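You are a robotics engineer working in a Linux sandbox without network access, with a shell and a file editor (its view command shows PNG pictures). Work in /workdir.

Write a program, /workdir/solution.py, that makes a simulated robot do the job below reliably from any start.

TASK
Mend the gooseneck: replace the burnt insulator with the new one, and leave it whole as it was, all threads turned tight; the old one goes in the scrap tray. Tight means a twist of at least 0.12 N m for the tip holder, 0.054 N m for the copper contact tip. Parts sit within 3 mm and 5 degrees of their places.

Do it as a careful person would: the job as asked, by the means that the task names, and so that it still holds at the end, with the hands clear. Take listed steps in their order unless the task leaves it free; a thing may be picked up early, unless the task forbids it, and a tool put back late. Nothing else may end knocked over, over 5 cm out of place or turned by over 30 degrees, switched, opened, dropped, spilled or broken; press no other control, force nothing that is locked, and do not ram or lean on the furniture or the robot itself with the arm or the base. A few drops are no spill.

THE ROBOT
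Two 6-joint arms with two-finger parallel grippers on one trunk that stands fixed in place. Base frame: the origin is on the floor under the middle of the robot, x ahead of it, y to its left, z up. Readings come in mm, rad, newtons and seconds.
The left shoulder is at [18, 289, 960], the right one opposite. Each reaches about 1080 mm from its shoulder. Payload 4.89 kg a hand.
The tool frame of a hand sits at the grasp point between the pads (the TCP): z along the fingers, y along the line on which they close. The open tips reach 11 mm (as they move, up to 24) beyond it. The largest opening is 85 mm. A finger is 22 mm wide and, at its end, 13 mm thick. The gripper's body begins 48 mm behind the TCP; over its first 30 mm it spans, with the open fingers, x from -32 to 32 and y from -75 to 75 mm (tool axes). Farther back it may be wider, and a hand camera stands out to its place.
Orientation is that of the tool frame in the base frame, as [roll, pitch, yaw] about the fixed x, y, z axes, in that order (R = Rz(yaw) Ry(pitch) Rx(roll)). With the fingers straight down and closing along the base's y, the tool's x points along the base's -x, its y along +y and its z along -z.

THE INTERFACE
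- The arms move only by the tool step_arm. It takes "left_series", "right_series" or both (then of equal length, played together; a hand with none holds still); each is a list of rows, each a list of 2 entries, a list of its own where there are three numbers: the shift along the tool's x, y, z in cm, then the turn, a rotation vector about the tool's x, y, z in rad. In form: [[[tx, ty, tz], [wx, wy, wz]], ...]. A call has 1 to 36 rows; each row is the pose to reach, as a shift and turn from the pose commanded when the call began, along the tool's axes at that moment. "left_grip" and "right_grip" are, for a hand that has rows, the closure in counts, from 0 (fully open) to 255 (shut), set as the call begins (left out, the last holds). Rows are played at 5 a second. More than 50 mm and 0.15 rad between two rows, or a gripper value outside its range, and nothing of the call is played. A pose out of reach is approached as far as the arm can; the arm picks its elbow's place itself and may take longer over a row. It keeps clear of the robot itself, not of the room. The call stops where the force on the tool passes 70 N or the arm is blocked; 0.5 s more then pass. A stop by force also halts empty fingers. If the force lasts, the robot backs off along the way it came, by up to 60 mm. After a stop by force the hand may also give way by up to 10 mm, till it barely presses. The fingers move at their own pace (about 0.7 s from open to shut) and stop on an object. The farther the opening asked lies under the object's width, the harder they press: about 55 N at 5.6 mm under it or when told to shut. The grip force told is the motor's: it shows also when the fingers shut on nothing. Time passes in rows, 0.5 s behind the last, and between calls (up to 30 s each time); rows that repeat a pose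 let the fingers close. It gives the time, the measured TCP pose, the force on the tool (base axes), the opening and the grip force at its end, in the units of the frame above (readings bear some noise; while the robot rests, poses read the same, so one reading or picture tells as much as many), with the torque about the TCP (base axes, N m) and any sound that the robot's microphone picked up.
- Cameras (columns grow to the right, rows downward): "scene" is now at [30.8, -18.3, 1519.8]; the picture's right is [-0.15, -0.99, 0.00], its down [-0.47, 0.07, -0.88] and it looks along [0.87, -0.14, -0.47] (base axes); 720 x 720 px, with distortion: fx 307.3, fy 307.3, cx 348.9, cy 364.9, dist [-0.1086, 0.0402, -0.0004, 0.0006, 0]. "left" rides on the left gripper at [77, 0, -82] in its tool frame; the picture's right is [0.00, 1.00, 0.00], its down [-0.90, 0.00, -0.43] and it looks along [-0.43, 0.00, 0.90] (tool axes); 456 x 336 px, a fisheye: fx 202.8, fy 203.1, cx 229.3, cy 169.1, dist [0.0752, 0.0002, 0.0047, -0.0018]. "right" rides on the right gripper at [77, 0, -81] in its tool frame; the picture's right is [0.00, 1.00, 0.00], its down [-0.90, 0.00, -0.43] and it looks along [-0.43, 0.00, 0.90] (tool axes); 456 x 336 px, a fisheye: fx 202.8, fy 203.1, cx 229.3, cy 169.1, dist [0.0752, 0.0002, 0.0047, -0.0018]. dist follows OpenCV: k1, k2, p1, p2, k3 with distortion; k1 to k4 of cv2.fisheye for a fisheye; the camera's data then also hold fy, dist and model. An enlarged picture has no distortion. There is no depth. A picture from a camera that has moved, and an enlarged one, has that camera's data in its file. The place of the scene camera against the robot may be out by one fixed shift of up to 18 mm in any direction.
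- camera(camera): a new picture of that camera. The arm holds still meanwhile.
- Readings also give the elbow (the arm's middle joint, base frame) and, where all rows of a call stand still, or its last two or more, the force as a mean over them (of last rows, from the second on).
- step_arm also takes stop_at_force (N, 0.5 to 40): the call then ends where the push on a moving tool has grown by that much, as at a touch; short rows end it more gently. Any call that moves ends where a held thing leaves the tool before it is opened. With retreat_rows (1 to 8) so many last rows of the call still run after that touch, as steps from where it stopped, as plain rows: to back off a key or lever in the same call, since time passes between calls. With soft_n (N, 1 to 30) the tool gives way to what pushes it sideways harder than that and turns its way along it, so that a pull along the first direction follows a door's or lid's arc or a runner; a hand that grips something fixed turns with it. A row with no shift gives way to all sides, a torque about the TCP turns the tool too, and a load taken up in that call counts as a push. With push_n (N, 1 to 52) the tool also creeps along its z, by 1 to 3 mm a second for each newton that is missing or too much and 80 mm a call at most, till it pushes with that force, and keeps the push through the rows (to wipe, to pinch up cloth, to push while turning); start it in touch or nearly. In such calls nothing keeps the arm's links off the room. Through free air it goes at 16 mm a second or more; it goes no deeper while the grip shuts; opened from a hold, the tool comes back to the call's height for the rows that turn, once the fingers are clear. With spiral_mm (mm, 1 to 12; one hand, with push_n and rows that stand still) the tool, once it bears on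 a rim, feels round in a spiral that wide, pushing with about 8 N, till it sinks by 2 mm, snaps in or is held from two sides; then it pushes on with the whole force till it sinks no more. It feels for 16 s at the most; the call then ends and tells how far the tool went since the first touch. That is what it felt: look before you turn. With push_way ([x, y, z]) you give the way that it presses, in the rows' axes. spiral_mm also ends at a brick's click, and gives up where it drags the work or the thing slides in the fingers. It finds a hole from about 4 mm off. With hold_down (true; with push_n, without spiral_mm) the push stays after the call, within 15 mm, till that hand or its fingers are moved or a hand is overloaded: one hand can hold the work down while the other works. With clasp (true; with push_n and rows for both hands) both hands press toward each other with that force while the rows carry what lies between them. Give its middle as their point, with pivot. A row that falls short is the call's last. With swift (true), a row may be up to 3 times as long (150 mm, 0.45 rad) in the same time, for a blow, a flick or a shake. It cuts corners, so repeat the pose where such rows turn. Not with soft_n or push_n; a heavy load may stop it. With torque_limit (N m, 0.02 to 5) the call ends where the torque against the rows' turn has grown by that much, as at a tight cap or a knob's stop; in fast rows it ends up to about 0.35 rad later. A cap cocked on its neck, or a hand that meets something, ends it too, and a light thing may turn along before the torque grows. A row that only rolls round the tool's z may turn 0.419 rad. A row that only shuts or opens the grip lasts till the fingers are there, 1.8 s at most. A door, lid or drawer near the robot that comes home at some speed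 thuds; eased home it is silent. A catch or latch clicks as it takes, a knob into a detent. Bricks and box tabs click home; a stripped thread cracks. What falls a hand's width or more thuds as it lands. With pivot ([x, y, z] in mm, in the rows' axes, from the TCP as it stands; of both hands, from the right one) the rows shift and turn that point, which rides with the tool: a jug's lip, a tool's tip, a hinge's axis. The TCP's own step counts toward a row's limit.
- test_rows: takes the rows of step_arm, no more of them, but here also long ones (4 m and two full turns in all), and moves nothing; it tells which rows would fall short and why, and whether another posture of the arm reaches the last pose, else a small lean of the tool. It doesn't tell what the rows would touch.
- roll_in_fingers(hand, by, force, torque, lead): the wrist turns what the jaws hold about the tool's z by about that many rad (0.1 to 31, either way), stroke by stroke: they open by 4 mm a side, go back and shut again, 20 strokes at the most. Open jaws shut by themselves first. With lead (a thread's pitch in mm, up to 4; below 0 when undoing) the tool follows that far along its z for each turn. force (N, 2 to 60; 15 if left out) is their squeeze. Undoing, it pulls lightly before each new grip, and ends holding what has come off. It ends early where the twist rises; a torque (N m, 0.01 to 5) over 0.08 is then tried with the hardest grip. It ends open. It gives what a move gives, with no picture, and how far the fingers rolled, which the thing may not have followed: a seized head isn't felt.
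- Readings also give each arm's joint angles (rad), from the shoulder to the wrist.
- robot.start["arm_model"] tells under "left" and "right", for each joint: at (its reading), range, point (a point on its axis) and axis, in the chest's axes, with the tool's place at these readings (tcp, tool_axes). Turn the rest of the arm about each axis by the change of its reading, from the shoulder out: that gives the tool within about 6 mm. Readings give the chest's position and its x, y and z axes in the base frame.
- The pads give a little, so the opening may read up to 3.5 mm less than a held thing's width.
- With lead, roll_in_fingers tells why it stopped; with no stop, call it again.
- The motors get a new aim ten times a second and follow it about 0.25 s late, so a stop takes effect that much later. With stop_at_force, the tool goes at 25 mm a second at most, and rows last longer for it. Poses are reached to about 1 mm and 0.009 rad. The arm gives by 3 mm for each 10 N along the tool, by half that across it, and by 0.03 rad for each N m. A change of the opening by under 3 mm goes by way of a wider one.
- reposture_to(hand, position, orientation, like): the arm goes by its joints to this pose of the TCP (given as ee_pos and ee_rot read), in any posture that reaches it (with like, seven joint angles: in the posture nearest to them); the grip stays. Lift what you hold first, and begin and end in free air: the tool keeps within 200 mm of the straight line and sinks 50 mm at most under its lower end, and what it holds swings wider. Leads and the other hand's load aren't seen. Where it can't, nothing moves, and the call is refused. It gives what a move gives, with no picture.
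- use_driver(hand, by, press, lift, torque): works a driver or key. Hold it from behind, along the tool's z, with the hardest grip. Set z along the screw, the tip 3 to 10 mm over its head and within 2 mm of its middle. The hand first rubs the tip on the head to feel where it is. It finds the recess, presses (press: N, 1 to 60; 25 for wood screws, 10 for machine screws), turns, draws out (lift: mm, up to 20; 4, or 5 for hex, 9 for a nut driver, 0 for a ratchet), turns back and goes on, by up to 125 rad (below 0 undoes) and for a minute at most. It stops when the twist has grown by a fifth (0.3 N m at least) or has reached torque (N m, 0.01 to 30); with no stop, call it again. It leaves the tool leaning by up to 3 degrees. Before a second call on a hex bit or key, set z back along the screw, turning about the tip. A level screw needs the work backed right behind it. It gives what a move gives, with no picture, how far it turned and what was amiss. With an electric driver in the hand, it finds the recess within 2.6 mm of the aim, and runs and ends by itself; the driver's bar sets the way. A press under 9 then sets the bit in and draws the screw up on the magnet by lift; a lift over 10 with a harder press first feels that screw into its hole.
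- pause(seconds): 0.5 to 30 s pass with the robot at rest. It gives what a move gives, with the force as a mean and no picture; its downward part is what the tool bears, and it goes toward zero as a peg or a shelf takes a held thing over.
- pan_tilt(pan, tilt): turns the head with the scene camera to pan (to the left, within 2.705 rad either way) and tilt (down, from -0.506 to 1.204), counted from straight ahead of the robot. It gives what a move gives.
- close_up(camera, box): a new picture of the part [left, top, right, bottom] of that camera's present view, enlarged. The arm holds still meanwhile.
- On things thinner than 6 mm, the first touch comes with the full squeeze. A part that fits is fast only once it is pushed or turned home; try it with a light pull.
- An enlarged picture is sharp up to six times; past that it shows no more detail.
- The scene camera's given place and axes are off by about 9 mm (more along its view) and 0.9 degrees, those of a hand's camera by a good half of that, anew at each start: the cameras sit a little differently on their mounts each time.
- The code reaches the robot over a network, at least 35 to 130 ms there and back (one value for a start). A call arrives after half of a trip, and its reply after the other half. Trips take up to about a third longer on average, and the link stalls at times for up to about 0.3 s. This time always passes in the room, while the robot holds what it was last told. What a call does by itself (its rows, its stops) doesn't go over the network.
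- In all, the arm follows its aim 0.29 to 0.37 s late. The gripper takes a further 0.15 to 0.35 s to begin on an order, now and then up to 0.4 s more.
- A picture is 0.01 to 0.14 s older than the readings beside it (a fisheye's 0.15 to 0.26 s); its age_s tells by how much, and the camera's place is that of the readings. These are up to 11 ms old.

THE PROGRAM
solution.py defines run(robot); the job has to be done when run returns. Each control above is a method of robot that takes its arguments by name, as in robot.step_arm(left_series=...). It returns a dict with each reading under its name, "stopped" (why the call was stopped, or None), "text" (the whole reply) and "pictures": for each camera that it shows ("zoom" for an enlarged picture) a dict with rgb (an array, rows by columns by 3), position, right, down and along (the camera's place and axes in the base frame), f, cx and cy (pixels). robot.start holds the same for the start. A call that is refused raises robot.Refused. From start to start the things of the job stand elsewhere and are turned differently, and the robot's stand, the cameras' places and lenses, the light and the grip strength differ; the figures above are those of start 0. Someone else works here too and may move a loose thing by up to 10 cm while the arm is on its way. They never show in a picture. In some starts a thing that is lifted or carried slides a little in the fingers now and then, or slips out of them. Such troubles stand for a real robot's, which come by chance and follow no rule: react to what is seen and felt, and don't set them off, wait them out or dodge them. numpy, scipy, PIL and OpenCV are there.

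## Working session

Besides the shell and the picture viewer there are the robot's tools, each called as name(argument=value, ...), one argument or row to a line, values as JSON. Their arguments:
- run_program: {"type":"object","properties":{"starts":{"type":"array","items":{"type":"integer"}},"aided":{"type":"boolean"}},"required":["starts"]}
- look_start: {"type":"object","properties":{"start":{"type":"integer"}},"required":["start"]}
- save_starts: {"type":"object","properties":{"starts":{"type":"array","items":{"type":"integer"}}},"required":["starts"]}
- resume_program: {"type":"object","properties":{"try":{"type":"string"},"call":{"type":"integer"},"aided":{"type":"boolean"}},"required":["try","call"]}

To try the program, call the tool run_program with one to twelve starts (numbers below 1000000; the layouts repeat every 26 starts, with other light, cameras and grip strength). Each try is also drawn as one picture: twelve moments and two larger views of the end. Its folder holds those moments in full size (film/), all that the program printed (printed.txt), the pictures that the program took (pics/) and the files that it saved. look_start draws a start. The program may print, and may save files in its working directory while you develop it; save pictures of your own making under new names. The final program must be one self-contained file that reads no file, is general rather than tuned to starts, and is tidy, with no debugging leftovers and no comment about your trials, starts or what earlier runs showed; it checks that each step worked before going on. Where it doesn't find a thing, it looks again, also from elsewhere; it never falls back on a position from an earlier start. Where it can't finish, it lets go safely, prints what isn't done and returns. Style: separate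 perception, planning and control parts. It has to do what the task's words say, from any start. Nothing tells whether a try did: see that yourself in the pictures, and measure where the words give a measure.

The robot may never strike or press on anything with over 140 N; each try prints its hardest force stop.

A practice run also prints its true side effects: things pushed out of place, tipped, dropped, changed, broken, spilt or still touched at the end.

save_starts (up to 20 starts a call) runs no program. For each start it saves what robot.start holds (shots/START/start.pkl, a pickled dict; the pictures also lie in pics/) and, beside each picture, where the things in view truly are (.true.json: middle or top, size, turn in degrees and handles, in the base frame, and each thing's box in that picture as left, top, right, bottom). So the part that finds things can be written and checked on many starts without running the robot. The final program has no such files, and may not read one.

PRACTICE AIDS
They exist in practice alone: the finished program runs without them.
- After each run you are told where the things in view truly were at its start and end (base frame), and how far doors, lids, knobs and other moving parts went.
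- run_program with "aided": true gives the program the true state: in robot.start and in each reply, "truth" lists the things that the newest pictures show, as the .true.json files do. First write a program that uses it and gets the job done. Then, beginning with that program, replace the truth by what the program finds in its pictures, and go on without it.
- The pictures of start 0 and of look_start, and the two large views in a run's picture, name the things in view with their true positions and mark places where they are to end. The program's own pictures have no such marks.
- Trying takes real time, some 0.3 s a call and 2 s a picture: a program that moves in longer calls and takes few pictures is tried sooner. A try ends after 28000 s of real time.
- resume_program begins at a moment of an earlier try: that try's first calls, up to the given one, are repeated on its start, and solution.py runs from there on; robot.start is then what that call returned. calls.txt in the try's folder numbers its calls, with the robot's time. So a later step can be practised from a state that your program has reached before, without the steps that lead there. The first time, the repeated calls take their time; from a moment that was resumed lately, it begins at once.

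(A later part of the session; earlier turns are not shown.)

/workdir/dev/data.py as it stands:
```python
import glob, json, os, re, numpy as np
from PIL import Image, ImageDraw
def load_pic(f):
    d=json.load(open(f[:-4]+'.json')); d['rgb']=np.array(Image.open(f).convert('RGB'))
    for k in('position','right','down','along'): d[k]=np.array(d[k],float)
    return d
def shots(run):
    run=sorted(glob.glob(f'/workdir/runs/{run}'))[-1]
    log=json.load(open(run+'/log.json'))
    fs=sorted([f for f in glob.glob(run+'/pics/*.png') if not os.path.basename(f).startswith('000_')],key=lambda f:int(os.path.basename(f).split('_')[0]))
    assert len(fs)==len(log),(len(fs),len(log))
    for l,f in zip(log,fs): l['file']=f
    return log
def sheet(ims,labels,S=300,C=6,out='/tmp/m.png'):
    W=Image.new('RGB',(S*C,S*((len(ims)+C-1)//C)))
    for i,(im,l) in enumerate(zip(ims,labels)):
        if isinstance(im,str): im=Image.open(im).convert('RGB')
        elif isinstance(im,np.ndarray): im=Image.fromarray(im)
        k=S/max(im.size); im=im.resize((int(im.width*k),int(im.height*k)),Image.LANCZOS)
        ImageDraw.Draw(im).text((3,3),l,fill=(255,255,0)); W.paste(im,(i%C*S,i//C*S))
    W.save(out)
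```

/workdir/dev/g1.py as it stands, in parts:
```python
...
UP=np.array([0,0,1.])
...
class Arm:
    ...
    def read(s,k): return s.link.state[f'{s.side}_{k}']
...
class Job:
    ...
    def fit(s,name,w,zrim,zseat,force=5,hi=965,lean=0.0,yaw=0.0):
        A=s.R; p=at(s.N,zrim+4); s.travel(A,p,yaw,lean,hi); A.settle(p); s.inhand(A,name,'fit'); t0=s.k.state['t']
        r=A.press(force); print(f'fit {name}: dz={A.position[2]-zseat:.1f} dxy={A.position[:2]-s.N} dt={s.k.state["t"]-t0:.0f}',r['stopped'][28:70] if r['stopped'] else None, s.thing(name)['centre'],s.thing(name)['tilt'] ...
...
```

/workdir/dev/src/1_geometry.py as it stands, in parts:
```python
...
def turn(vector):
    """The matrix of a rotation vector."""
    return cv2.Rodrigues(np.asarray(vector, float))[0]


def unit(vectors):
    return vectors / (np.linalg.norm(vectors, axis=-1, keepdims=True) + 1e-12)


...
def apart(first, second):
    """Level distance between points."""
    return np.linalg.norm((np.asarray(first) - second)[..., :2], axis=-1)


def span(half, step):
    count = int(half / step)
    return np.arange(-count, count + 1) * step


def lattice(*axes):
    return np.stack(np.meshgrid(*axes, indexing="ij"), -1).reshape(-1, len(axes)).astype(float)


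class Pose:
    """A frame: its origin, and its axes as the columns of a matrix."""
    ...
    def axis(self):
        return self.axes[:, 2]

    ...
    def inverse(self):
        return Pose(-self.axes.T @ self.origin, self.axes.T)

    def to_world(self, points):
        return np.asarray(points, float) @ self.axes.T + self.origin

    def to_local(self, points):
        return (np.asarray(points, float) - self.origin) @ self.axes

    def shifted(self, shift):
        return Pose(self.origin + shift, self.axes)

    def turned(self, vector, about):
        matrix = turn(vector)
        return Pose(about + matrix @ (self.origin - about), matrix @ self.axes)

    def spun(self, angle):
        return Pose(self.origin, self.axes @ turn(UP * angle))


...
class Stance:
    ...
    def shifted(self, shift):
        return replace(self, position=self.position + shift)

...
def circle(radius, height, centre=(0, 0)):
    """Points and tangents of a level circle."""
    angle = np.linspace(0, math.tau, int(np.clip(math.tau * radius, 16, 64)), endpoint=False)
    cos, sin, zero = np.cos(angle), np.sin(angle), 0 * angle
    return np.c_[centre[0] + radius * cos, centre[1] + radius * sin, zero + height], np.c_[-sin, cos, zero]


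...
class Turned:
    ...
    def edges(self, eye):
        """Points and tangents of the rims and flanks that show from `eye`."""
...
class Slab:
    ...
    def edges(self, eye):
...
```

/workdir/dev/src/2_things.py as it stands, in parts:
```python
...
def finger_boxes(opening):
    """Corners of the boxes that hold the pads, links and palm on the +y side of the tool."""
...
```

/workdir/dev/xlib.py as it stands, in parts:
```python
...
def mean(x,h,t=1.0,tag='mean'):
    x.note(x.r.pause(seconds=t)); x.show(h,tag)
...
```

```bash
cd /workdir; ls runs/013_start0/pics | sed -n 7,16p; cat runs/013_start0/pics/003*.json; echo; cat runs/013_start0/pics/005*.json; echo;  cat runs/013_start0/pics/006*.json; echo; cat runs/013_start0/pics/030*.json; echo; cd dev;  python3 -c "
from data import *
for r in ('014_start1','014_start14','014_start9','014_start12','014_start11','014_start13','014_start24'):
    L=shots(r); print(r,[(i,l['tag'],'z' if 'zoom' in l['file'] else 'f') for i,l in enumerate(L)])
print(L[0])
"
```

```text
002_right.json
002_right.png
003_zoom.json
003_zoom.png
005_right.json
005_right.png
006_zoom.json
006_zoom.png
009_right.json
009_right.png
{"position": [664.8, -260.3, 1181.3], "right": [0.0008, 1.0, -0.0004], "down": [0.903, -0.0006, 0.4296], "along": [0.4296, -0.0006, -0.903], "f": 349.6, "cx": 206.4, "cy": 206.0, "age_s": 0.245}
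{"position": [753.9, -191.3, 1086.6], "right": [0.0007, 1.0, -0.0004], "down": [0.9031, -0.0004, 0.4294], "along": [0.4294, -0.0007, -0.9031], "f": 202.8, "cx": 229.3, "cy": 169.1, "fy": 203.1, "dist": [0.0752, 0.0002, 0.0047, -0.0018], "model": "fisheye", "age_s": 0.243}
{"position": [753.9, -191.4, 1086.6], "right": [0.0007, 1.0, -0.0004], "down": [0.9031, -0.0004, 0.4295], "along": [0.4295, -0.0006, -0.9031], "f": 565.8, "cx": 76.2, "cy": 98.7, "age_s": 0.236}

014_start1 [(0, 'survey', 'f'), (1, 'survey', 'z'), (2, 'survey', 'f'), (3, 'survey', 'z'), (4, 'calib', 'z'), (5, 'calib', 'z'), (6, 'calib', 'z'), (7, 'calib', 'z'), (8, 'search nozzle', 'f'), (9, 'found nozzle', 'z'), (10, 'neck copper', 'z'), (11, 'hand copper 0', 'z'), (12, 'hand copper lifted', 'z'), (13, 'c', 'f'), (14, 'c', 'f'), (15, 'neck copper', 'z'), (16, 'hand copper 0', 'z'), (17, 'hand copper lifted', 'z'), (18, 'search copper', 'f'), (19, 'found copper', 'z'), (20, 'neck diffuser', 'z'), (21, 'hand diffuser 0', 'z'), (22, 'hand diffuser lifted', 'z'), (23, 'search diffuser', 'f'), (24, 'found diffuser', 'z'), (25, 'c', 'f'), (26, 'c', 'f'), (27, 'c', 'f'), (28, 'c', 'f'), (29, 'c', 'f'), (30, 'neck holder', 'z'), (31, 'hand holder 0', 'z'), (32, 'hand holder lifted', 'z'), (33, 'search holder', 'f'), (34, 'found holder', 'z'), (35, 'neck sleeve', 'z'), (36, 'hand sleeve 0', 'z'), (37, 'hand sleeve lifted', 'z'), (38, 'dropped', 'f'), (39, 'scene', 'f')]
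014_start14 [(0, 'survey', 'f'), (1, 'survey', 'z'), (2, 'survey', 'f'), (3, 'survey', 'z'), (4, 'calib', 'z'), (5, 'calib', 'z'), (6, 'calib', 'z'), (7, 'calib', 'z'), (8, 'search nozzle', 'f'), (9, 'found nozzle', 'z'), (10, 'neck copper', 'z'), (11, 'hand copper 0', 'z'), (12, 'hand copper lifted', 'z'), (13, 'search copper', 'f'), (14, 'found copper', 'z'), (15, 'neck diffuser', 'z'), (16, 'hand diffuser 0', 'z'), (17, 'hand diffuser lifted', 'z'), (18, 'search diffuser', 'f'), (19, 'neck holder', 'z'), (20, 'hand holder 0', 'z'), (21, 'hand holder lifted', 'z'), (22, 'search holder', 'f'), (23, 'found holder', 'z'), (24, 'neck sleeve', 'z'), (25, 'hand sleeve 0', 'z'), (26, 'hand sleeve lifted', 'z'), (27, 'dropped', 'f'), (28, 'scene', 'f')]
014_start9 [(0, 'survey', 'f'), (1, 'survey', 'z'), (2, 'survey', 'f'), (3, 'survey', 'z'), (4, 'calib', 'z'), (5, 'calib', 'z'), (6, 'calib', 'z'), (7, 'calib', 'z'), (8, 'search nozzle', 'f'), (9, 'found nozzle', 'z'), (10, 'neck copper', 'z'), (11, 'hand copper 0', 'z'), (12, 'hand copper lifted', 'z'), (13, 'search copper', 'f'), (14, 'found copper', 'z'), (15, 'neck diffuser', 'z'), (16, 'hand diffuser 0', 'z'), (17, 'hand diffuser lifted', 'z'), (18, 'search diffuser', 'f'), (19, 'neck holder', 'z'), (20, 'hand holder 0', 'z'), (21, 'hand holder lifted', 'z'), (22, 'search holder', 'f'), (23, 'found holder', 'z'), (24, 'neck sleeve', 'z'), (25, 'hand sleeve 0', 'z'), (26, 'hand sleeve lifted', 'z'), (27, 'search sleeve', 'f'), (28, 'found sleeve', 'z'), (29, 'neck green', 'z'), (30, 'hand green 0', 'z'), (31, 'hand green lifted', 'z'), (32, 'search green', 'f'), (33, 'neck burnt', 'z'), (34, 'hand burnt 0', 'z'), (35, 'hand burnt lifted', 'z'), (36, 'search burnt', 'f'), (37, 'found burnt', 'z'), (38, 'neck bare', 'z'), (39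, 'left', 'f'), (40, 'left', 'z')]
014_start12 [(0, 'survey', 'f'), (1, 'survey', 'z'), (2, 'survey', 'f'), (3, 'survey', 'z'), (4, 'calib', 'z'), (5, 'calib', 'z'), (6, 'calib', 'z'), (7, 'calib', 'z'), (8, 'search nozzle', 'f'), (9, 'found nozzle', 'z'), (10, 'neck copper', 'z'), (11, 'hand copper 0', 'z'), (12, 'hand copper lifted', 'z'), (13, 'search copper', 'f'), (14, 'found copper', 'z'), (15, 'neck diffuser', 'z'), (16, 'hand diffuser 0', 'z'), (17, 'hand diffuser lifted', 'z'), (18, 'search diffuser', 'f'), (19, 'found diffuser', 'z'), (20, 'neck holder', 'z'), (21, 'hand holder 0', 'z'), (22, 'hand holder lifted', 'z'), (23, 'search holder', 'f'), (24, 'found holder', 'z'), (25, 'neck sleeve', 'z'), (26, 'hand sleeve 0', 'z'), (27, 'hand sleeve lifted', 'z'), (28, 'search sleeve', 'f'), (29, 'found sleeve', 'z'), (30, 'neck green', 'z'), (31, 'hand green 0', 'z'), (32, 'hand green lifted', 'z'), (33, 'search green', 'f'), (34, 'neck burnt', 'z'), (35, 'hand burnt 0', 'z'), (36, 'hand burnt lifted', 'z'), (37, 'search burnt', 'f'), (38, 'found burnt', 'z'), (39, 'neck bare', 'z'), (40, 'left', 'f'), (41, 'left', 'z')]
014_start11 [(0, 'survey', 'f'), (1, 'survey', 'z'), (2, 'survey', 'f'), (3, 'survey', 'z'), (4, 'calib', 'z'), (5, 'calib', 'z'), (6, 'calib', 'z'), (7, 'calib', 'z'), (8, 'search nozzle', 'f'), (9, 'found nozzle', 'z'), (10, 'neck copper', 'z'), (11, 'hand copper 0', 'z'), (12, 'hand copper lifted', 'z'), (13, 'c', 'f'), (14, 'c', 'f'), (15, 'neck copper', 'z'), (16, 'hand copper 0', 'z'), (17, 'hand copper lifted', 'z'), (18, 'search copper', 'f'), (19, 'found copper', 'z'), (20, 'neck diffuser', 'z'), (21, 'hand diffuser 0', 'z'), (22, 'hand diffuser lifted', 'z'), (23, 'search diffuser', 'f'), (24, 'found diffuser', 'z'), (25, 'c', 'f'), (26,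 'c', 'f'), (27, 'c', 'f'), (28, 'c', 'f'), (29, 'c', 'f'), (30, 'neck holder', 'z'), (31, 'hand holder 0', 'z'), (32, 'hand holder lifted', 'z'), (33, 'search holder', 'f'), (34, 'found holder', 'z'), (35, 'neck sleeve', 'z'), (36, 'hand sleeve 0', 'z'), (37, 'hand sleeve lifted', 'z'), (38, 'search sleeve', 'f'), (39, 'found sleeve', 'z'), (40, 'neck green', 'z'), (41, 'hand green 0', 'z'), (42, 'hand green lifted', 'z'), (43, 'search green', 'f'), (44, 'neck burnt', 'z'), (45, 'hand burnt 0', 'z'), (46, 'hand burnt lifted', 'z'), (47, 'search burnt', 'f'), (48, 'neck bare', 'z'), (49, 'left', 'f'), (50, 'left', 'z')]
014_start13 [(0, 'survey', 'f'), (1, 'survey', 'z'), (2, 'survey', 'f'), (3, 'survey', 'z'), (4, 'calib', 'z'), (5, 'calib', 'z'), (6, 'calib', 'z'), (7, 'calib', 'z'), (8, 'search nozzle', 'f'), (9, 'found nozzle', 'z'), (10, 'neck copper', 'z'), (11, 'hand copper 0', 'z'), (12, 'hand copper lifted', 'z'), (13, 'search copper', 'f'), (14, 'found copper', 'z'), (15, 'neck diffuser', 'z'), (16, 'hand diffuser 0', 'z'), (17, 'hand diffuser lifted', 'z'), (18, 'search diffuser', 'f'), (19, 'found diffuser', 'z'), (20, 'neck holder', 'z'), (21, 'hand holder 0', 'z'), (22, 'hand holder lifted', 'z'), (23, 'search holder', 'f'), (24, 'found holder', 'z'), (25, 'neck sleeve', 'z'), (26, 'hand sleeve 0', 'z'), (27, 'hand sleeve lifted', 'z'), (28, 'search sleeve', 'f'), (29, 'found sleeve', 'z'), (30, 'neck green', 'z'), (31, 'hand green 0', 'z'), (32, 'hand green lifted', 'z'), (33, 'search green', 'f'), (34, 'found green', 'z'), (35, 'neck burnt', 'z'), (36, 'hand burnt 0', 'z'), (37, 'hand burnt lifted', 'z'), (38, 'search burnt', 'f'), (39, 'found burnt', 'z'), (40, 'neck bare', 'z'), (41, 'left', 'f'), (42, 'left', 'z')]
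014_start24 [(0, 'survey', 'f'), (1, 'survey', 'z'), (2, 'survey', 'f'), (3, 'survey', 'z'), (4, 'calib', 'z'), (5, 'calib', 'z'), (6, 'calib', 'z'), (7, 'calib', 'z'), (8, 'search nozzle', 'f'), (9, 'neck copper', 'z'), (10, 'hand copper 0', 'z'), (11, 'hand copper lifted', 'z'), (12, 'search copper', 'f'), (13, 'found copper', 'z'), (14, 'neck diffuser', 'z'), (15, 'hand diffuser 0', 'z'), (16, 'hand diffuser lifted', 'z'), (17, 'search diffuser', 'f'), (18, 'neck holder', 'z'), (19, 'hand holder 0', 'z'), (20, 'hand holder lifted', 'z'), (21, 'search holder', 'f'), (22, 'found holder', 'z'), (23, 'neck sleeve', 'z'), (24, 'hand sleeve 0', 'z'), (25, 'hand sleeve lifted', 'z'), (26, 'search sleeve', 'f'), (27, 'found sleeve', 'z'), (28, 'neck green', 'z'), (29, 'hand green 0', 'z'), (30, 'hand green lifted', 'z'), (31, 'search green', 'f'), (32, 'found green', 'z'), (33, 'neck burnt', 'z'), (34, 'hand burnt 0', 'z'), (35, 'hand burnt lifted', 'z'), (36, 'search burnt', 'f'), (37, 'found burnt', 'z'), (38, 'neck bare', 'z'), (39, 'left', 'f'), (40, 'left', 'z')]
{'tag': 'survey', 'side': 'right', 't': 2.5, 'p': [598.7, -329.5, 1149.9], 'rot': [3.14, 0.098, -3.138], 'opening': 85.4, 'truth': [{'name': 'new insulator', 'centre': [717.0, -296.0, 747.0], 'size': [28.0, 27.0, 14.0], 'yaw': 7.0, 'tilt': 0, 'foot_top_z': [740.0, 754.0]}, {'name': 'long nozzle', 'centre': [790.0, -40.0, 916.0], 'size': [27.0, 26.0, 88.0], 'yaw': -90.0, 'tilt': 0, 'foot_top_z': [872.0, 960.0]}, {'name': 'burnt insulator', 'centre': [790.0, -40.0, 865.0], 'size': [28.0, 27.0, 14.0], 'yaw': -90.0, 'tilt': 0, 'foot_top_z': [858.0, 872.0]}, {'name': 'neck scrap', 'top': [790.0, 310.0, 744.0], 'size': [124.0, 94.0], 'yaw': -90.0}], 'file': '/workdir/runs/014_start24/pics/002_right.png'}cat: 'runs/013_start0/pics/030*.json':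 No such file or directory
```

```bash
cd /workdir/dev/src; cat > 3_perception.py <<'EOF'
# ----------------------------------------------------------------------------
# Perception
# ----------------------------------------------------------------------------

SEEN = 0.4      # share of an outline that has to lie on edges for a thing to count as seen
SEAT_SPREAD = (4, 4, 8, 0.01, 0.01, 0.01)   # how far a camera may sit from where it is told


def told_frame(picture):
    return Pose(picture["position"], np.array([picture[key] for key in ("right", "down", "along")], float).T)


def tone(colours, wood):
    """Brightness, redness and blueness of colours against that of the bench."""
    ratio = np.log((colours + 4) / (wood + 4))
    return np.stack([ratio.mean(-1), ratio[..., 0] - ratio[..., 1], ratio[..., 2] - ratio[..., 1]], -1)


class Lens:
    """Maps points of a camera's frame to pixels, and pixels to rays."""

    def __init__(self, picture):
        self.size = np.array(picture["rgb"].shape[1::-1])
        self.focal = np.array([picture["f"], picture.get("fy", picture["f"])])
        self.centre = np.array([picture["cx"], picture["cy"]]) - 0.5
        self.bend = [*picture["dist"][::-1], 1] if picture.get("model") == "fisheye" else None

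    def _radius(self, angle):
        return np.tan(angle) if self.bend is None else angle * np.polyval(self.bend, angle ** 2)

    def project(self, local):
        aside = np.hypot(local[..., :1], local[..., 1:2]) + 1e-9
        angle = np.minimum(np.arctan2(aside, local[..., 2:]), 1.5)
        return local[..., :2] / aside * self._radius(angle) * self.focal + self.centre

    def ray(self, pixel):
        flat, angles = (pixel - self.centre) / self.focal, np.linspace(0, 1.5, 300)
        angle = np.interp(np.linalg.norm(flat), self._radius(angles), angles)
        return np.append(unit(flat) * math.sin(angle), math.cos(angle))


class Eye:
    """A hand camera, with what has been learnt of how it truly sits on the hand."""

    def __init__(self, picture, tool):
        self.lens, self.told = Lens(picture), tool.inverse() @ told_frame(picture)
        self.error = np.zeros(6)
        self.calibrated = False

    def corrected(self, told):
        return told @ Pose(self.error[:3], turn(self.error[3:]))

    def frame(self, tool):
        return self.corrected(tool @ self.told)

    def box_round(self, points, tool):
        """The square of the wide picture that holds these points."""
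        pixels = self.lens.project(self.frame(tool).to_local(points))
        low, high = pixels.min(0), pixels.max(0)
        half = np.clip((high - low).max() / 2 + 8, 38, self.lens.size.min() / 2)
        centre = np.clip((low + high) / 2, half, self.lens.size - half)
        return [int(value) for value in (*(centre - half), *(centre + half))]


class View:
    """One picture of a hand camera."""

    DIRECTIONS = 12

    def __init__(self, picture, eye, tool, opening):
        self.eye, self.tool, self.opening = eye, tool, opening
        self.lens, self.told = Lens(picture), told_frame(picture)
        self.rgb = cv2.GaussianBlur(np.float32(picture["rgb"]), (0, 0), 1.0)

    @property
    def camera(self):
        return self.eye.corrected(self.told)

    def project(self, points):
        return self.lens.project(self.camera.to_local(points))

    def grain(self, point):
        """The size of a pixel at a point, in mm."""
        return self.camera.to_local(point)[2] / self.lens.focal[0]

    def cell(self, pixels):
        whole = np.clip(np.rint(pixels), 0, self.lens.size - 1).astype(int)
        return whole[..., 1], whole[..., 0]

    def colours(self, points):
        return self.rgb[self.cell(self.project(points))]

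    def sees(self, points):
        """Which points are in the picture and not behind the hand."""
        pixels, eye = self.project(points), self.tool.to_local(self.camera.origin)
        boxes = finger_boxes(self.opening)
        way = (self.tool.to_local(points) - eye)[..., None, None, :] + 1e-9
        cuts = (np.concatenate([boxes, boxes * (1, -1, 1)]) - eye) / way
        enter, leave = cuts.min(-2).max(-1), cuts.max(-2).min(-1)
        hidden = ((enter < leave) & (enter > 0) & (enter < 0.97)).any(-1)
        framed = ((pixels > 1) & (pixels < self.lens.size - 2)).all(-1)
        return framed & ~hidden & (unit(self.camera.to_local(points))[..., 2] > 0.52)

    @cached_property
    def _nearest_edges(self):
        """For each direction and pixel, where the nearest sharp edge of that direction is."""
        light = cv2.GaussianBlur(self.rgb.mean(2), (0, 0), 4)[..., None] + 25
        dx, dy = (cv2.Sobel(self.rgb, cv2.CV_32F, *order, scale=1 / 8) / light for order in ((1, 0), (0, 1)))
        xx, yy, xy = (dx * dx).sum(2), (dy * dy).sum(2), (dx * dy).sum(2)
        strength = np.sqrt((xx + yy + np.hypot(xx - yy, 2 * xy)) / 2)
        angle = np.arctan2(2 * xy, xx - yy) / 2
        (rows, cols), nx, ny = np.indices(strength.shape, np.float32), np.cos(angle), np.sin(angle)
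        ahead, behind, far_ahead, far_behind = (
            cv2.remap(strength, cols + k * nx, rows + k * ny, cv2.INTER_LINEAR) for k in (1, -1, 3, -3))
        floor = max(0.016, 3 * np.percentile(strength, 25))
        sharp = (strength - (far_ahead + far_behind) / 2 > floor) | (strength > 6 * floor)
        ridge = sharp & (strength > ahead) & (strength >= behind)
        offset = (ahead - behind) / (2 * (2 * strength - ahead - behind) + 1e-9)
        exact = np.dstack([cols + offset * nx, rows + offset * ny])
        nearest = np.full((self.DIRECTIONS, *exact.shape), -1e4, np.float32)
        for k in range(self.DIRECTIONS):
            edge = ridge & (abs(np.sin(angle - k * math.pi / self.DIRECTIONS)) < 0.33)
            if edge.any():
                labels = cv2.distanceTransformWithLabels(np.uint8(~edge), cv2.DIST_L2, 3,
                                                         labelType=cv2.DIST_LABEL_PIXEL)[1]
                nearest[k] = exact[edge][labels - 1]
        return nearest

    def to_edges(self, pixels, normals):
        """The steps from pixels to the nearest edges that face like `normals`."""
        direction = np.rint(np.arctan2(normals[:, 1], normals[:, 0]) * self.DIRECTIONS / math.pi).astype(int)
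        return self._nearest_edges[(direction % self.DIRECTIONS, *self.cell(pixels))] - pixels

    def outline(self, shape, pose):
        """The shape's own points on the edges that show, with their pixels and normals."""
        points, tangents = shape.edges(pose.to_local(self.camera.origin))
        shown = self.sees(pose.to_world(points))
        points, tangents = points[shown], tangents[shown]
        pixels = self.project(pose.to_world(points))
        along = self.project(pose.to_world(points + 0.01 * tangents)) - pixels
        return points, pixels, unit(along[:, ::-1] * (1, -1))

    def agreement(self, shape, pose, shifts=np.zeros((1, 3)), reach=0.0):
        """For each shift of the pose, the share of the outline that lies within reach of edges."""
        points, _, normals = self.outline(shape, pose)
        if len(points) < 20:
            return np.zeros(len(shifts))
        every, grain = len(points) * len(shifts) // 600_000 + 1, self.grain(pose.to_world(shape.middle))
        pixels = self.project(pose.to_world(points[::every]) + shifts[:, None])
        gaps = (self.to_edges(pixels, normals[::every]) ** 2).sum(-1)
        return np.clip(1 - gaps / max(2.0, max(reach, 0.6) / grain) ** 2, 0, 1).mean(1)


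def agreement(views, shape, pose, *scanned):
    return np.mean([view.agreement(shape, pose, *scanned) for view in views], 0)


def refine(views, shape, place, start, spread, expected=None):
    """Fit the numbers that `place` turns into the shape's pose, to the edges of the views."""
    numbers, spread = np.array(start, float), np.array(spread, float)
    expected = numbers.copy() if expected is None else expected
    for reach in (2.0, 1.4, 1.0, 0.8, 0.6, 0.6):
        pose, matrix, pull = place(numbers), np.eye(len(spread)), (expected - numbers) / spread
        for view, (points, pixels, normals) in [(view, view.outline(shape, pose)) for view in views]:
            moved = [view.project(place(numbers + nudge).to_world(points)) for nudge in np.diag(spread * 1e-3)]
            slopes = ((moved - pixels) * normals).sum(-1) * 1e3
            steps, grain = view.to_edges(pixels, normals), view.grain(place(numbers).to_world(shape.middle))
            weights = np.clip(1 - (steps ** 2).sum(1) / (reach * max(4.0, 1.3 / grain)) ** 2, 0, 1) ** 2
            weights /= 25 * max(0.5, 0.3 / grain) ** 2      # neighbouring points err together
            matrix += slopes * weights @ slopes.T
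            pull += slopes @ (weights * (steps * normals).sum(1))
        numbers += spread * np.linalg.solve(matrix, pull)
    place(numbers)
    return numbers


def adjust(views, shape, pose, spread, axes=np.eye(3)):
    """The pose, shifted along and turned about `axes` by about `spread`, to fit the edges."""
    def place(numbers):
        return pose.turned(axes @ numbers[3:], pose.to_world(shape.middle)).shifted(axes @ numbers[:3])
    return place(refine(views, shape, place, np.zeros(6), spread))


def scan(views, shape, guesses, shifts, reach):
    """The best fitting of all guessed poses under all shifts."""
    poses = [guess.spun(spin) for guess in guesses for spin in shape.spins]
    scores = np.array([agreement(views, shape, pose, shifts, reach) for pose in poses])
    pose, shift = np.unravel_index(scores.argmax(), scores.shape)
    return poses[pose].shifted(shifts[shift])


def blue_rays(view):
    """The directions in which a wide picture shows blue patches, the largest first."""
    shade = tone(view.rgb, np.median(view.rgb[view.rgb.max(2) > 20], 0))
    _, _, stats, centres = cv2.connectedComponentsWithStats(np.uint8((shade[..., 1] < -0.3) & (shade[..., 2] > 0.1)))
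    areas = stats[:, cv2.CC_STAT_AREA]
    return [view.camera.axes @ view.lens.ray(centres[k]) for k in np.argsort(-areas)[:5] if k and areas[k] > 150]


def blue_spots(view, others):
    """Places where the view and another one both show something blue."""
    for other in others:
        for first, second in itertools.product(blue_rays(view), blue_rays(other)):
            baseline = other.camera.origin - view.camera.origin
            depths = np.linalg.lstsq(np.c_[first, -second], baseline, rcond=None)[0]
            miss = np.linalg.norm(np.c_[first, -second] @ depths - baseline)
            if miss < 25 and 150 < depths[0] < 900:
                yield view.camera.origin + depths[0] * first


def find_neck(view, spot):
    """The rough pose of the neck whose blue foot is at this spot, if it is there."""
    middle = PLATE.middle + 15 * UP
    guesses = [Pose.upright(spot - turn(UP * yaw) @ middle, yaw) for yaw in np.arange(0, math.tau, 0.1)]
    pose = scan([view], WHOLE_NECK, guesses, lattice(span(30, 5), span(30, 5), span(20, 20)), 7)
    guesses = [pose.turned(UP * yaw, pose.to_world(middle)) for yaw in span(0.06, 0.03)]
    pose = scan([view], WHOLE_NECK, guesses, lattice(span(10, 2), span(10, 2), span(15, 5)), 3)
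    pose = adjust([view], WHOLE_NECK, pose, (5, 5, 10, 0.01, 0.01, 0.05))
    return Pose.upright(pose.origin, pose.yaw) if view.agreement(WHOLE_NECK, pose)[0] > SEEN * 0.75 else None


def calibrate(views, neck, neck_spread):
    """Learn how the views' camera sits, along with the neck's pose; None if they do not fit."""
    eye, marks = views[0].eye, WHOLE_NECK.skin[::20]
    expected, spread = np.r_[neck.origin, neck.yaw, np.zeros(6)], np.r_[neck_spread, SEAT_SPREAD]

    def place(numbers):
        eye.error = numbers[4:]
        return Pose.upright(numbers[:3], numbers[3])

    def apparent(view):
        shifts = lattice(span(24, 2), span(24, 2), span(16, 8)) @ view.camera.axes.T
        pose = scan([view], WHOLE_NECK, [neck], shifts, 3.5)
        return view.project(adjust([view], WHOLE_NECK, pose, (5, 5, 5, 0.02, 0.02, 0.02)).to_world(marks))

    def misfit(numbers):
        points = place(numbers).to_world(marks)
        errors = [(view.project(points) - pixels).ravel() / 4 for view, pixels in zip(views, seen)]
        return np.concatenate([*errors, (numbers - expected) / spread])

    seen = [apparent(view) for view in views]
    numbers = least_squares(misfit, expected, x_scale=spread, loss="soft_l1").x
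    for _ in range(2):
        numbers = refine(views, WHOLE_NECK, place, numbers, spread, expected)
    eye.calibrated = agreement(views, WHOLE_NECK, place(numbers))[0] > SEEN
    return place(numbers) if eye.calibrated else None


class BenchMap:
    """The bench round the neck as from above, merged from wide pictures."""

    CELL = 4.0

    def __init__(self, views, neck):
        rows, cols = span(400, self.CELL), span(600, self.CELL)
        self.cells = (neck.origin + lattice(rows, cols, [0])).reshape(len(rows), len(cols), 3)
        round_neck, tones = apart(self.cells, neck.origin) < 220, []
        for view in views:
            colours, shown = view.colours(self.cells), view.sees(self.cells)
            if (shown & round_neck).sum() > 3000:
                shade = tone(colours, np.median(colours[shown & round_neck], 0))
                tones.append(np.ma.array(shade, mask=np.repeat(~shown[..., None], 3, 2)))
        merged = np.ma.median(np.ma.stack(tones), 0)
        self.bright, self.red, self.blue = np.moveaxis(np.float32(merged.filled(0)), 2, 0)
        self.known = ~np.ma.getmaskarray(merged)[..., 0]
        self.inland = self._behind_front_edge(neck.origin)
        plain = (abs(self.red) < 0.15) & (abs(self.blue - self.red) < 0.14) & (self.bright > -0.5)
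        free = cv2.medianBlur(np.uint8(plain & self.known & (self.inland > 0)), 3)
        self.elbow_room = cv2.distanceTransform(np.pad(free, 1), cv2.DIST_L2, 5)[1:-1, 1:-1] * self.CELL

    def index(self, points):
        whole = np.rint((points - self.cells[0, 0])[..., :2] / self.CELL).astype(int)
        return tuple(np.moveaxis(np.clip(whole, 0, np.array(self.known.shape) - 1), -1, 0))

    def _behind_front_edge(self, centre):
        """How far each cell lies behind the strongest long straight edge before the neck."""
        slope = abs(cv2.Sobel(self.bright, cv2.CV_32F, 1, 0, ksize=5))
        slope[cv2.erode(np.uint8(self.known), np.ones((5, 5))) == 0] = 0
        offsets, along = np.arange(-390, -90, self.CELL), span(360, 8)
        grid = lattice(offsets, along, [0]).reshape(len(offsets), -1, 3)
        frames = [Pose.upright(centre, yaw) for yaw in span(0.4, 0.01)]
        strength = np.array([np.median(slope[self.index(frame.to_world(grid))], 1) for frame in frames])
        frame, offset = np.unravel_index(strength.argmax(), strength.shape)
        return frames[frame].to_local(self.cells)[..., 0] - offsets[offset]

    def _patch(self, mask, half, yaws, open_behind=False):
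        """The pose of a rectangle that the mask fills while leaving its surround empty, if any."""
        side = span(np.hypot(*half) + 20, self.CELL)
        mask, best, pose = np.float32(mask & self.known & (self.inland > 0)), 0.45, None
        for yaw in yaws:
            local = (lattice(side, side, [0]) @ turn(UP * yaw)).reshape(len(side), -1, 3)
            beyond = (abs(local[..., :2]) - half).max(-1)
            inside, rim = beyond < 0, (beyond > 4) & (beyond < 18) & ~(open_behind & (local[..., 0] > 0))
            score = cv2.filter2D(mask, -1, inside / inside.sum() - rim / rim.sum(), borderType=cv2.BORDER_CONSTANT)
            if score.max() > best:
                best, pose = score.max(), Pose.upright(self.cells.reshape(-1, 3)[score.argmax()], yaw)
        return pose

    def block(self):
        return self._patch((self.bright < -0.45) & (abs(self.red) < 0.3), BLOCK.half, span(math.pi / 2, 0.1))

    def tray(self):
        return self._patch(self.red > 0.35, TRAY.half, span(math.pi / 2, 0.1))

    def leaflet(self):
        pose = self._patch((self.blue - self.red > 0.1) & (self.bright > -0.1), (16, 230), span(0.7, 0.02), True)
        return pose and pose @ Pose((-16, 0, 0))

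    def white_spot(self):
        """The middle of a small white patch on the bench, if there is one."""
        pose = self._patch((self.blue - self.red > 0.06) & (self.bright > 0) & (self.red > -0.3), (12, 12), [0])
        return pose and pose.origin


def resting_poses(part):
    """The ways in which a part may rest on level ground, with its middle over the origin."""
    turns = [np.eye(3)] if part.two_way else [np.eye(3), turn((math.pi, 0, 0))]
    for heading in np.arange(0, math.pi if part.two_way else math.tau, math.pi / 12):
        turns.append(turn(UP * heading) @ turn((0, math.pi / 2, 0)))
    for axes in turns:
        yield Pose(-(axes @ part.shape.middle) * (1, 1, 0) - UP * (part.shape.skin @ axes.T)[:, 2].min(), axes)


def has_tint(view, part, pose, wood):
    """Whether the side of the part that faces the camera has the part's colour."""
    points = pose.to_world(part.shape.middle + 0.8 * (part.shape.skin - part.shape.middle))
    points = points[view.sees(points)]
    if len(points) < 10:
        return False
    shade = tone(view.colours(points), wood)
    tint = (np.percentile(shade[:, 0], 70), *np.median(shade[:, 1:], 0))
    return bool(np.all(np.greater(tint, part.tint[0]) & np.less(tint, part.tint[1])))


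def candidates(view, part, ground, wood):
    """Poses in which the part seems to rest on some of the ground points, the likeliest first."""
    shape, found = part.shape, []
    ground = ground[view.sees(ground + UP * shape.radius)]
    if len(ground) == 0:
        return []
    centre = ground.mean(0)
    for rest in resting_poses(part):
        scores = view.agreement(shape, rest.shifted(centre), ground - centre, 2.5)
        for _ in range(2):
            found.append((scores.max(), rest.shifted(ground[scores.argmax()])))
            scores[apart(ground, ground[scores.argmax()]) < part.width] = 0
    poses = [pose for _, pose in sorted(found, key=lambda entry: -entry[0])]
    poses = [pose for pose in poses if has_tint(view, part, pose, wood)][:6]
    fits = sorted((find_near([view], part, pose, 3) for pose in poses), key=lambda fit: -fit[1])
    return [pose for pose, score in fits if score > SEEN * 0.75]


def find_near(views, part, guess, distance):
    """The pose of a resting part within some distance of a guess, and how well it fits."""
    side = span(distance, 0.8)
    pose = scan(views, part.shape, [guess], lattice(side, side, [0]), 1.2)
    upright = abs(guess.axis[2]) > 0.99
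    height, tilt = (0.2, 1e-4) if upright else (2.0 if len(views) > 1 else 0.5, 0.1)
    pose = adjust(views, part.shape, pose, (2, 2, height, tilt, tilt, 0.2))
    return pose, agreement(views, part.shape, pose)[0]


def find_on_axis(views, part, low, rise):
    """How far the part sits above the pose `low`, up to `rise`, and how well it fits there."""
    shifts = lattice(span(0.7, 0.7), span(0.7, 0.7), np.arange(-3, rise, 0.8))
    pose = adjust(views, part.shape, scan(views, part.shape, [low], shifts, 1.0), (0.4, 0.4, 2, 1e-4, 1e-4, 0.2))
    return pose.origin[2] - low.origin[2], agreement(views, part.shape, pose)[0]


def find_in_hand(view, part, hold):
    """The part's pose in the tool frame: `hold`, unless it is plainly seen to have slid or tipped."""
    shape, expected = part.shape, view.tool @ hold
    slides = np.arange(-3, min(shape.length, 35), 0.7)[:, None] * -UP
    spread = (0.5, 0.5, 2, 0.01, 0.05, 0.2)
    kept = adjust([view], shape, scan([view], shape, [expected], np.zeros((1, 3)), 1.0), spread, view.tool.axes)
    slid = adjust([view], shape, scan([view], shape, [expected], slides, 1.0), spread, view.tool.axes)
    kept_fit, slid_fit = (view.agreement(shape, pose)[0] for pose in (kept, slid))
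    pose = slid if slid_fit > kept_fit + 0.1 else kept
    moved = np.linalg.norm(pose.origin - expected.origin) > 2 or pose.axis @ expected.axis < math.cos(0.06)
    return view.tool.inverse() @ pose if moved and max(kept_fit, slid_fit) > SEEN else hold


EOF
cd ..; cat > lib.py <<'EOF'
import glob,sys,time,pickle,types
src=''.join(open(f).read() for f in sorted(glob.glob('/workdir/dev/src/*.py')))
open('/tmp/sol.py','w').write(src)
exec(compile(src,'/tmp/sol.py','exec'))
from data import *
np.set_printoptions(precision=2,suppress=True,linewidth=170)
def tool_of(p,rot): return Pose(p,Rotation.from_euler('xyz',rot).as_matrix())
def eye_of(L,side='right'):
    l=[l for l in L if l.get('side')==side and 'zoom' not in l['file']][0]
    return Eye(load_pic(l['file']),tool_of(l['p'],l['rot']))
def view(l,eye):
    pic=load_pic(l['file']); v=View(pic,eye,tool_of(l['p'],l['rot']),l['opening']); v.raw=pic['rgb']; return v
def truth(l,name): return [t for t in l['truth'] if name in t['name']][0]
KEY={'nozzle':NOZZLE,'copper':TIP,'diffuser':DIFFUSER,'holder':HOLDER,'sleeve':SLEEVE,'green':SEAL,'burnt':BURNT,'new':NEW}
def draw(v,shape=None,pose=None,S=1,cloud=None):
    im=cv2.resize(np.uint8(getattr(v,'raw',v.rgb)),None,fx=S,fy=S,interpolation=cv2.INTER_CUBIC)
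    if shape is not None:
        _,pix,nor=v.outline(shape,pose); d=np.linalg.norm(v.to_edges(pix,nor),axis=1)
        for p,e in zip(pix,d): cv2.circle(im,tuple(int(round(x)) for x in (p+.5)*S-.5),S,(0,255,0) if e<2 else (255,0,0),-1)
    if cloud is not None:
        for p in v.project(cloud): cv2.circle(im,tuple(int(round(x)) for x in np.clip((p+.5)*S-.5,-99,9999)),S,(255,0,255),-1)
    return im
RUNS=[r.split('/')[-1] for r in sorted(glob.glob('/workdir/runs/01[34]*'))]
EOF
cat > u1.py <<'EOF'
from lib import *
ims=[];lab=[]
for run in [r for r in RUNS if r>'014']:
    L=shots(run); eye=eye_of(L); N=np.r_[truth(L[0],'nozzle')['centre'][:2],740]
    V=[view(l,eye) for l in L[:8]]; t=time.time()
    spots=list(blue_spots(V[2],[V[0]])); print(run,[s-N for s in spots])
    neck=find_neck(V[3],spots[0]); t1=time.time()
    if neck is None: print('none'); continue
    print('  rough',neck.origin-N,round(neck.yaw,3),round(t1-t,1))
    neck=calibrate(V[4:8],neck,(10,10,15,.05)); print('  calib',neck.origin-N,round(neck.yaw,3),eye.error,[round(v.agreement(WHOLE_NECK,neck)[0],2) for v in V[4:8]],round(time.time()-t1,1)); t1=time.time()
    m=BenchMap([V[0],V[2]],neck); b,tr,lf,w=m.block(),m.tray(),m.leaflet(),m.white_spot()
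    f=lambda p: None if p is None else (p.origin[:2]-N[:2],round(p.yaw,2))
    print('  block',f(b),'tray',f(tr),'leaf',f(lf),'white',None if w is None else w-truth(L[0],'new')['centre'],'front',m.inland[100,150],round(time.time()-t1,1))
    ims+= [draw(V[2],cloud=np.r_[lf.to_world(LEAFLET)[::2],neck.to_world(BARE_NECK)[::3]]),draw(V[4],cloud=neck.to_world(BARE_NECK)),np.uint8(np.clip(m.elbow_room*3,0,255))[...,None].repeat(3,2)]; lab+=[run]*3
sheet(ims[:15],lab,400,6)
EOF
python3 u1.py
```

```text
014_start1 [array([  3.72, -50.91,   2.77])]
  rough [ 3.79  3.3  -1.  ] -1.571 9.4
  calib [-0.46  0.23  1.73] -1.566 [-2.87  1.39  0.03  0.01 -0.   -0.  ] [np.float64(0.85), np.float64(0.79), np.float64(0.79), np.float64(0.73)] 3.2
  block (array([  23.54, -231.77]), -1.5) tray (array([ 11.54, 356.23]), 1.5) leaf (array([ 147.55, -104.41]), 0.04) white [ 5.54  5.23 -5.27] front 382.0 2.4
014_start11 [array([ -6.88, -56.25,   3.09]), array([185.7 , -37.53,  64.26])]
  rough [-5.83 -1.52 -2.25] -1.576 7.8
  calib [-0.46 -0.21  0.15] -1.569 [-1.07  5.92  3.5   0.    0.   -0.  ] [np.float64(0.87), np.float64(0.81), np.float64(0.77), np.float64(0.72)] 3.0
  block (array([  23.54, -232.21]), -1.5) tray (array([ 19.54, 379.79]), 1.5) leaf (array([147.93,  76.3 ]), 0.22) white [223.54 176.79  -6.85] front 238.0 2.5
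014_start12 [array([ -4.42, -54.13,   2.03]), array([199.46, -39.09,  39.42])]
  rough [-4.63  1.23 -1.92] -1.575 9.5
  calib [ 0.3  -0.22 -1.19] -1.575 [-2.02  3.68  5.02 -0.    0.   -0.  ] [np.float64(0.83), np.float64(0.76), np.float64(0.78), np.float64(0.7)] 2.7
  block (array([  20.3 , -232.22]), -1.5) tray (array([ 16.3 , 383.78]), 1.5) leaf (array([164.42,  77.86]), 0.12) white [11.3   1.78 -8.19] front 210.0 2.3
014_start13 [array([ 11.12, -41.5 ,  13.89]), array([ 127.76, -153.6 ,   50.38])]
  rough [11.07 13.48  6.85] -1.561 8.1
  calib [0.18 0.12 4.59] -1.56 [-6.27 -7.67 -3.27  0.01 -0.01  0.01] [np.float64(0.73), np.float64(0.74), np.float64(0.72), np.float64(0.7)] 2.4
  block (array([  24.18, -227.88]), -1.5) tray (array([ 20.18, 396.12]), -1.5) leaf (array([112.64, -64.07]), -0.24) white [ 0.18  7.12 -2.41] front 274.0 2.0
014_start14 [array([ 10.59, -48.44,   0.53])]
  rough [11.37  5.73 -5.1 ] -1.569 9.6
  calib [-0.13  0.38  1.  ] -1.571 [-2.12 -6.22 -7.15  0.   -0.01  0.  ] [np.float64(0.85), np.float64(0.81), np.float64(0.77), np.float64(0.71)] 2.9
  block (array([  19.87, -231.62]), 1.5) tray (array([ 15.87, 384.38]), 1.5) leaf (array([ 172.26, -103.12]), 0.22) white [-155.13  165.38   -6.  ] front 222.0 2.5
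014_start24 [array([  6.03, -45.82,   1.29]), array([265.6 , -44.52,  15.35])]
  rough [ 3.85  8.51 -0.14] -1.567 9.2
  calib [-0.38  0.21 -3.09] -1.562 [-7.11 -4.88  1.56  0.    0.   -0.  ] [np.float64(0.76), np.float64(0.76), np.float64(0.71), np.float64(0.69)] 2.6
  block (array([  23.62, -231.79]), -1.5) tray (array([ 15.62, 392.21]), -1.5) leaf (array([195.65,  67.25]), 0.06) white [120.62 300.21 -10.09] front 214.0 2.3
014_start9 [array([ -0.1 , -57.24,  -0.44]), array([344.98, -43.84, -45.99])]
  rough [ 0.76 -1.61 -5.7 ] -1.57 8.6
  calib [-0.5  -0.39 -2.63] -1.564 [ 2.74  2.63 -0.73  0.01 -0.   -0.  ] [np.float64(0.81), np.float64(0.73), np.float64(0.77), np.float64(0.72)] 2.5
  block (array([  19.5 , -232.39]), -1.5) tray (array([-12.5 , 111.61]), 0.3) leaf (array([191.88,  64.12]), 0.22) white [-2.5  -0.39 -9.63] front 210.0 2.1
```

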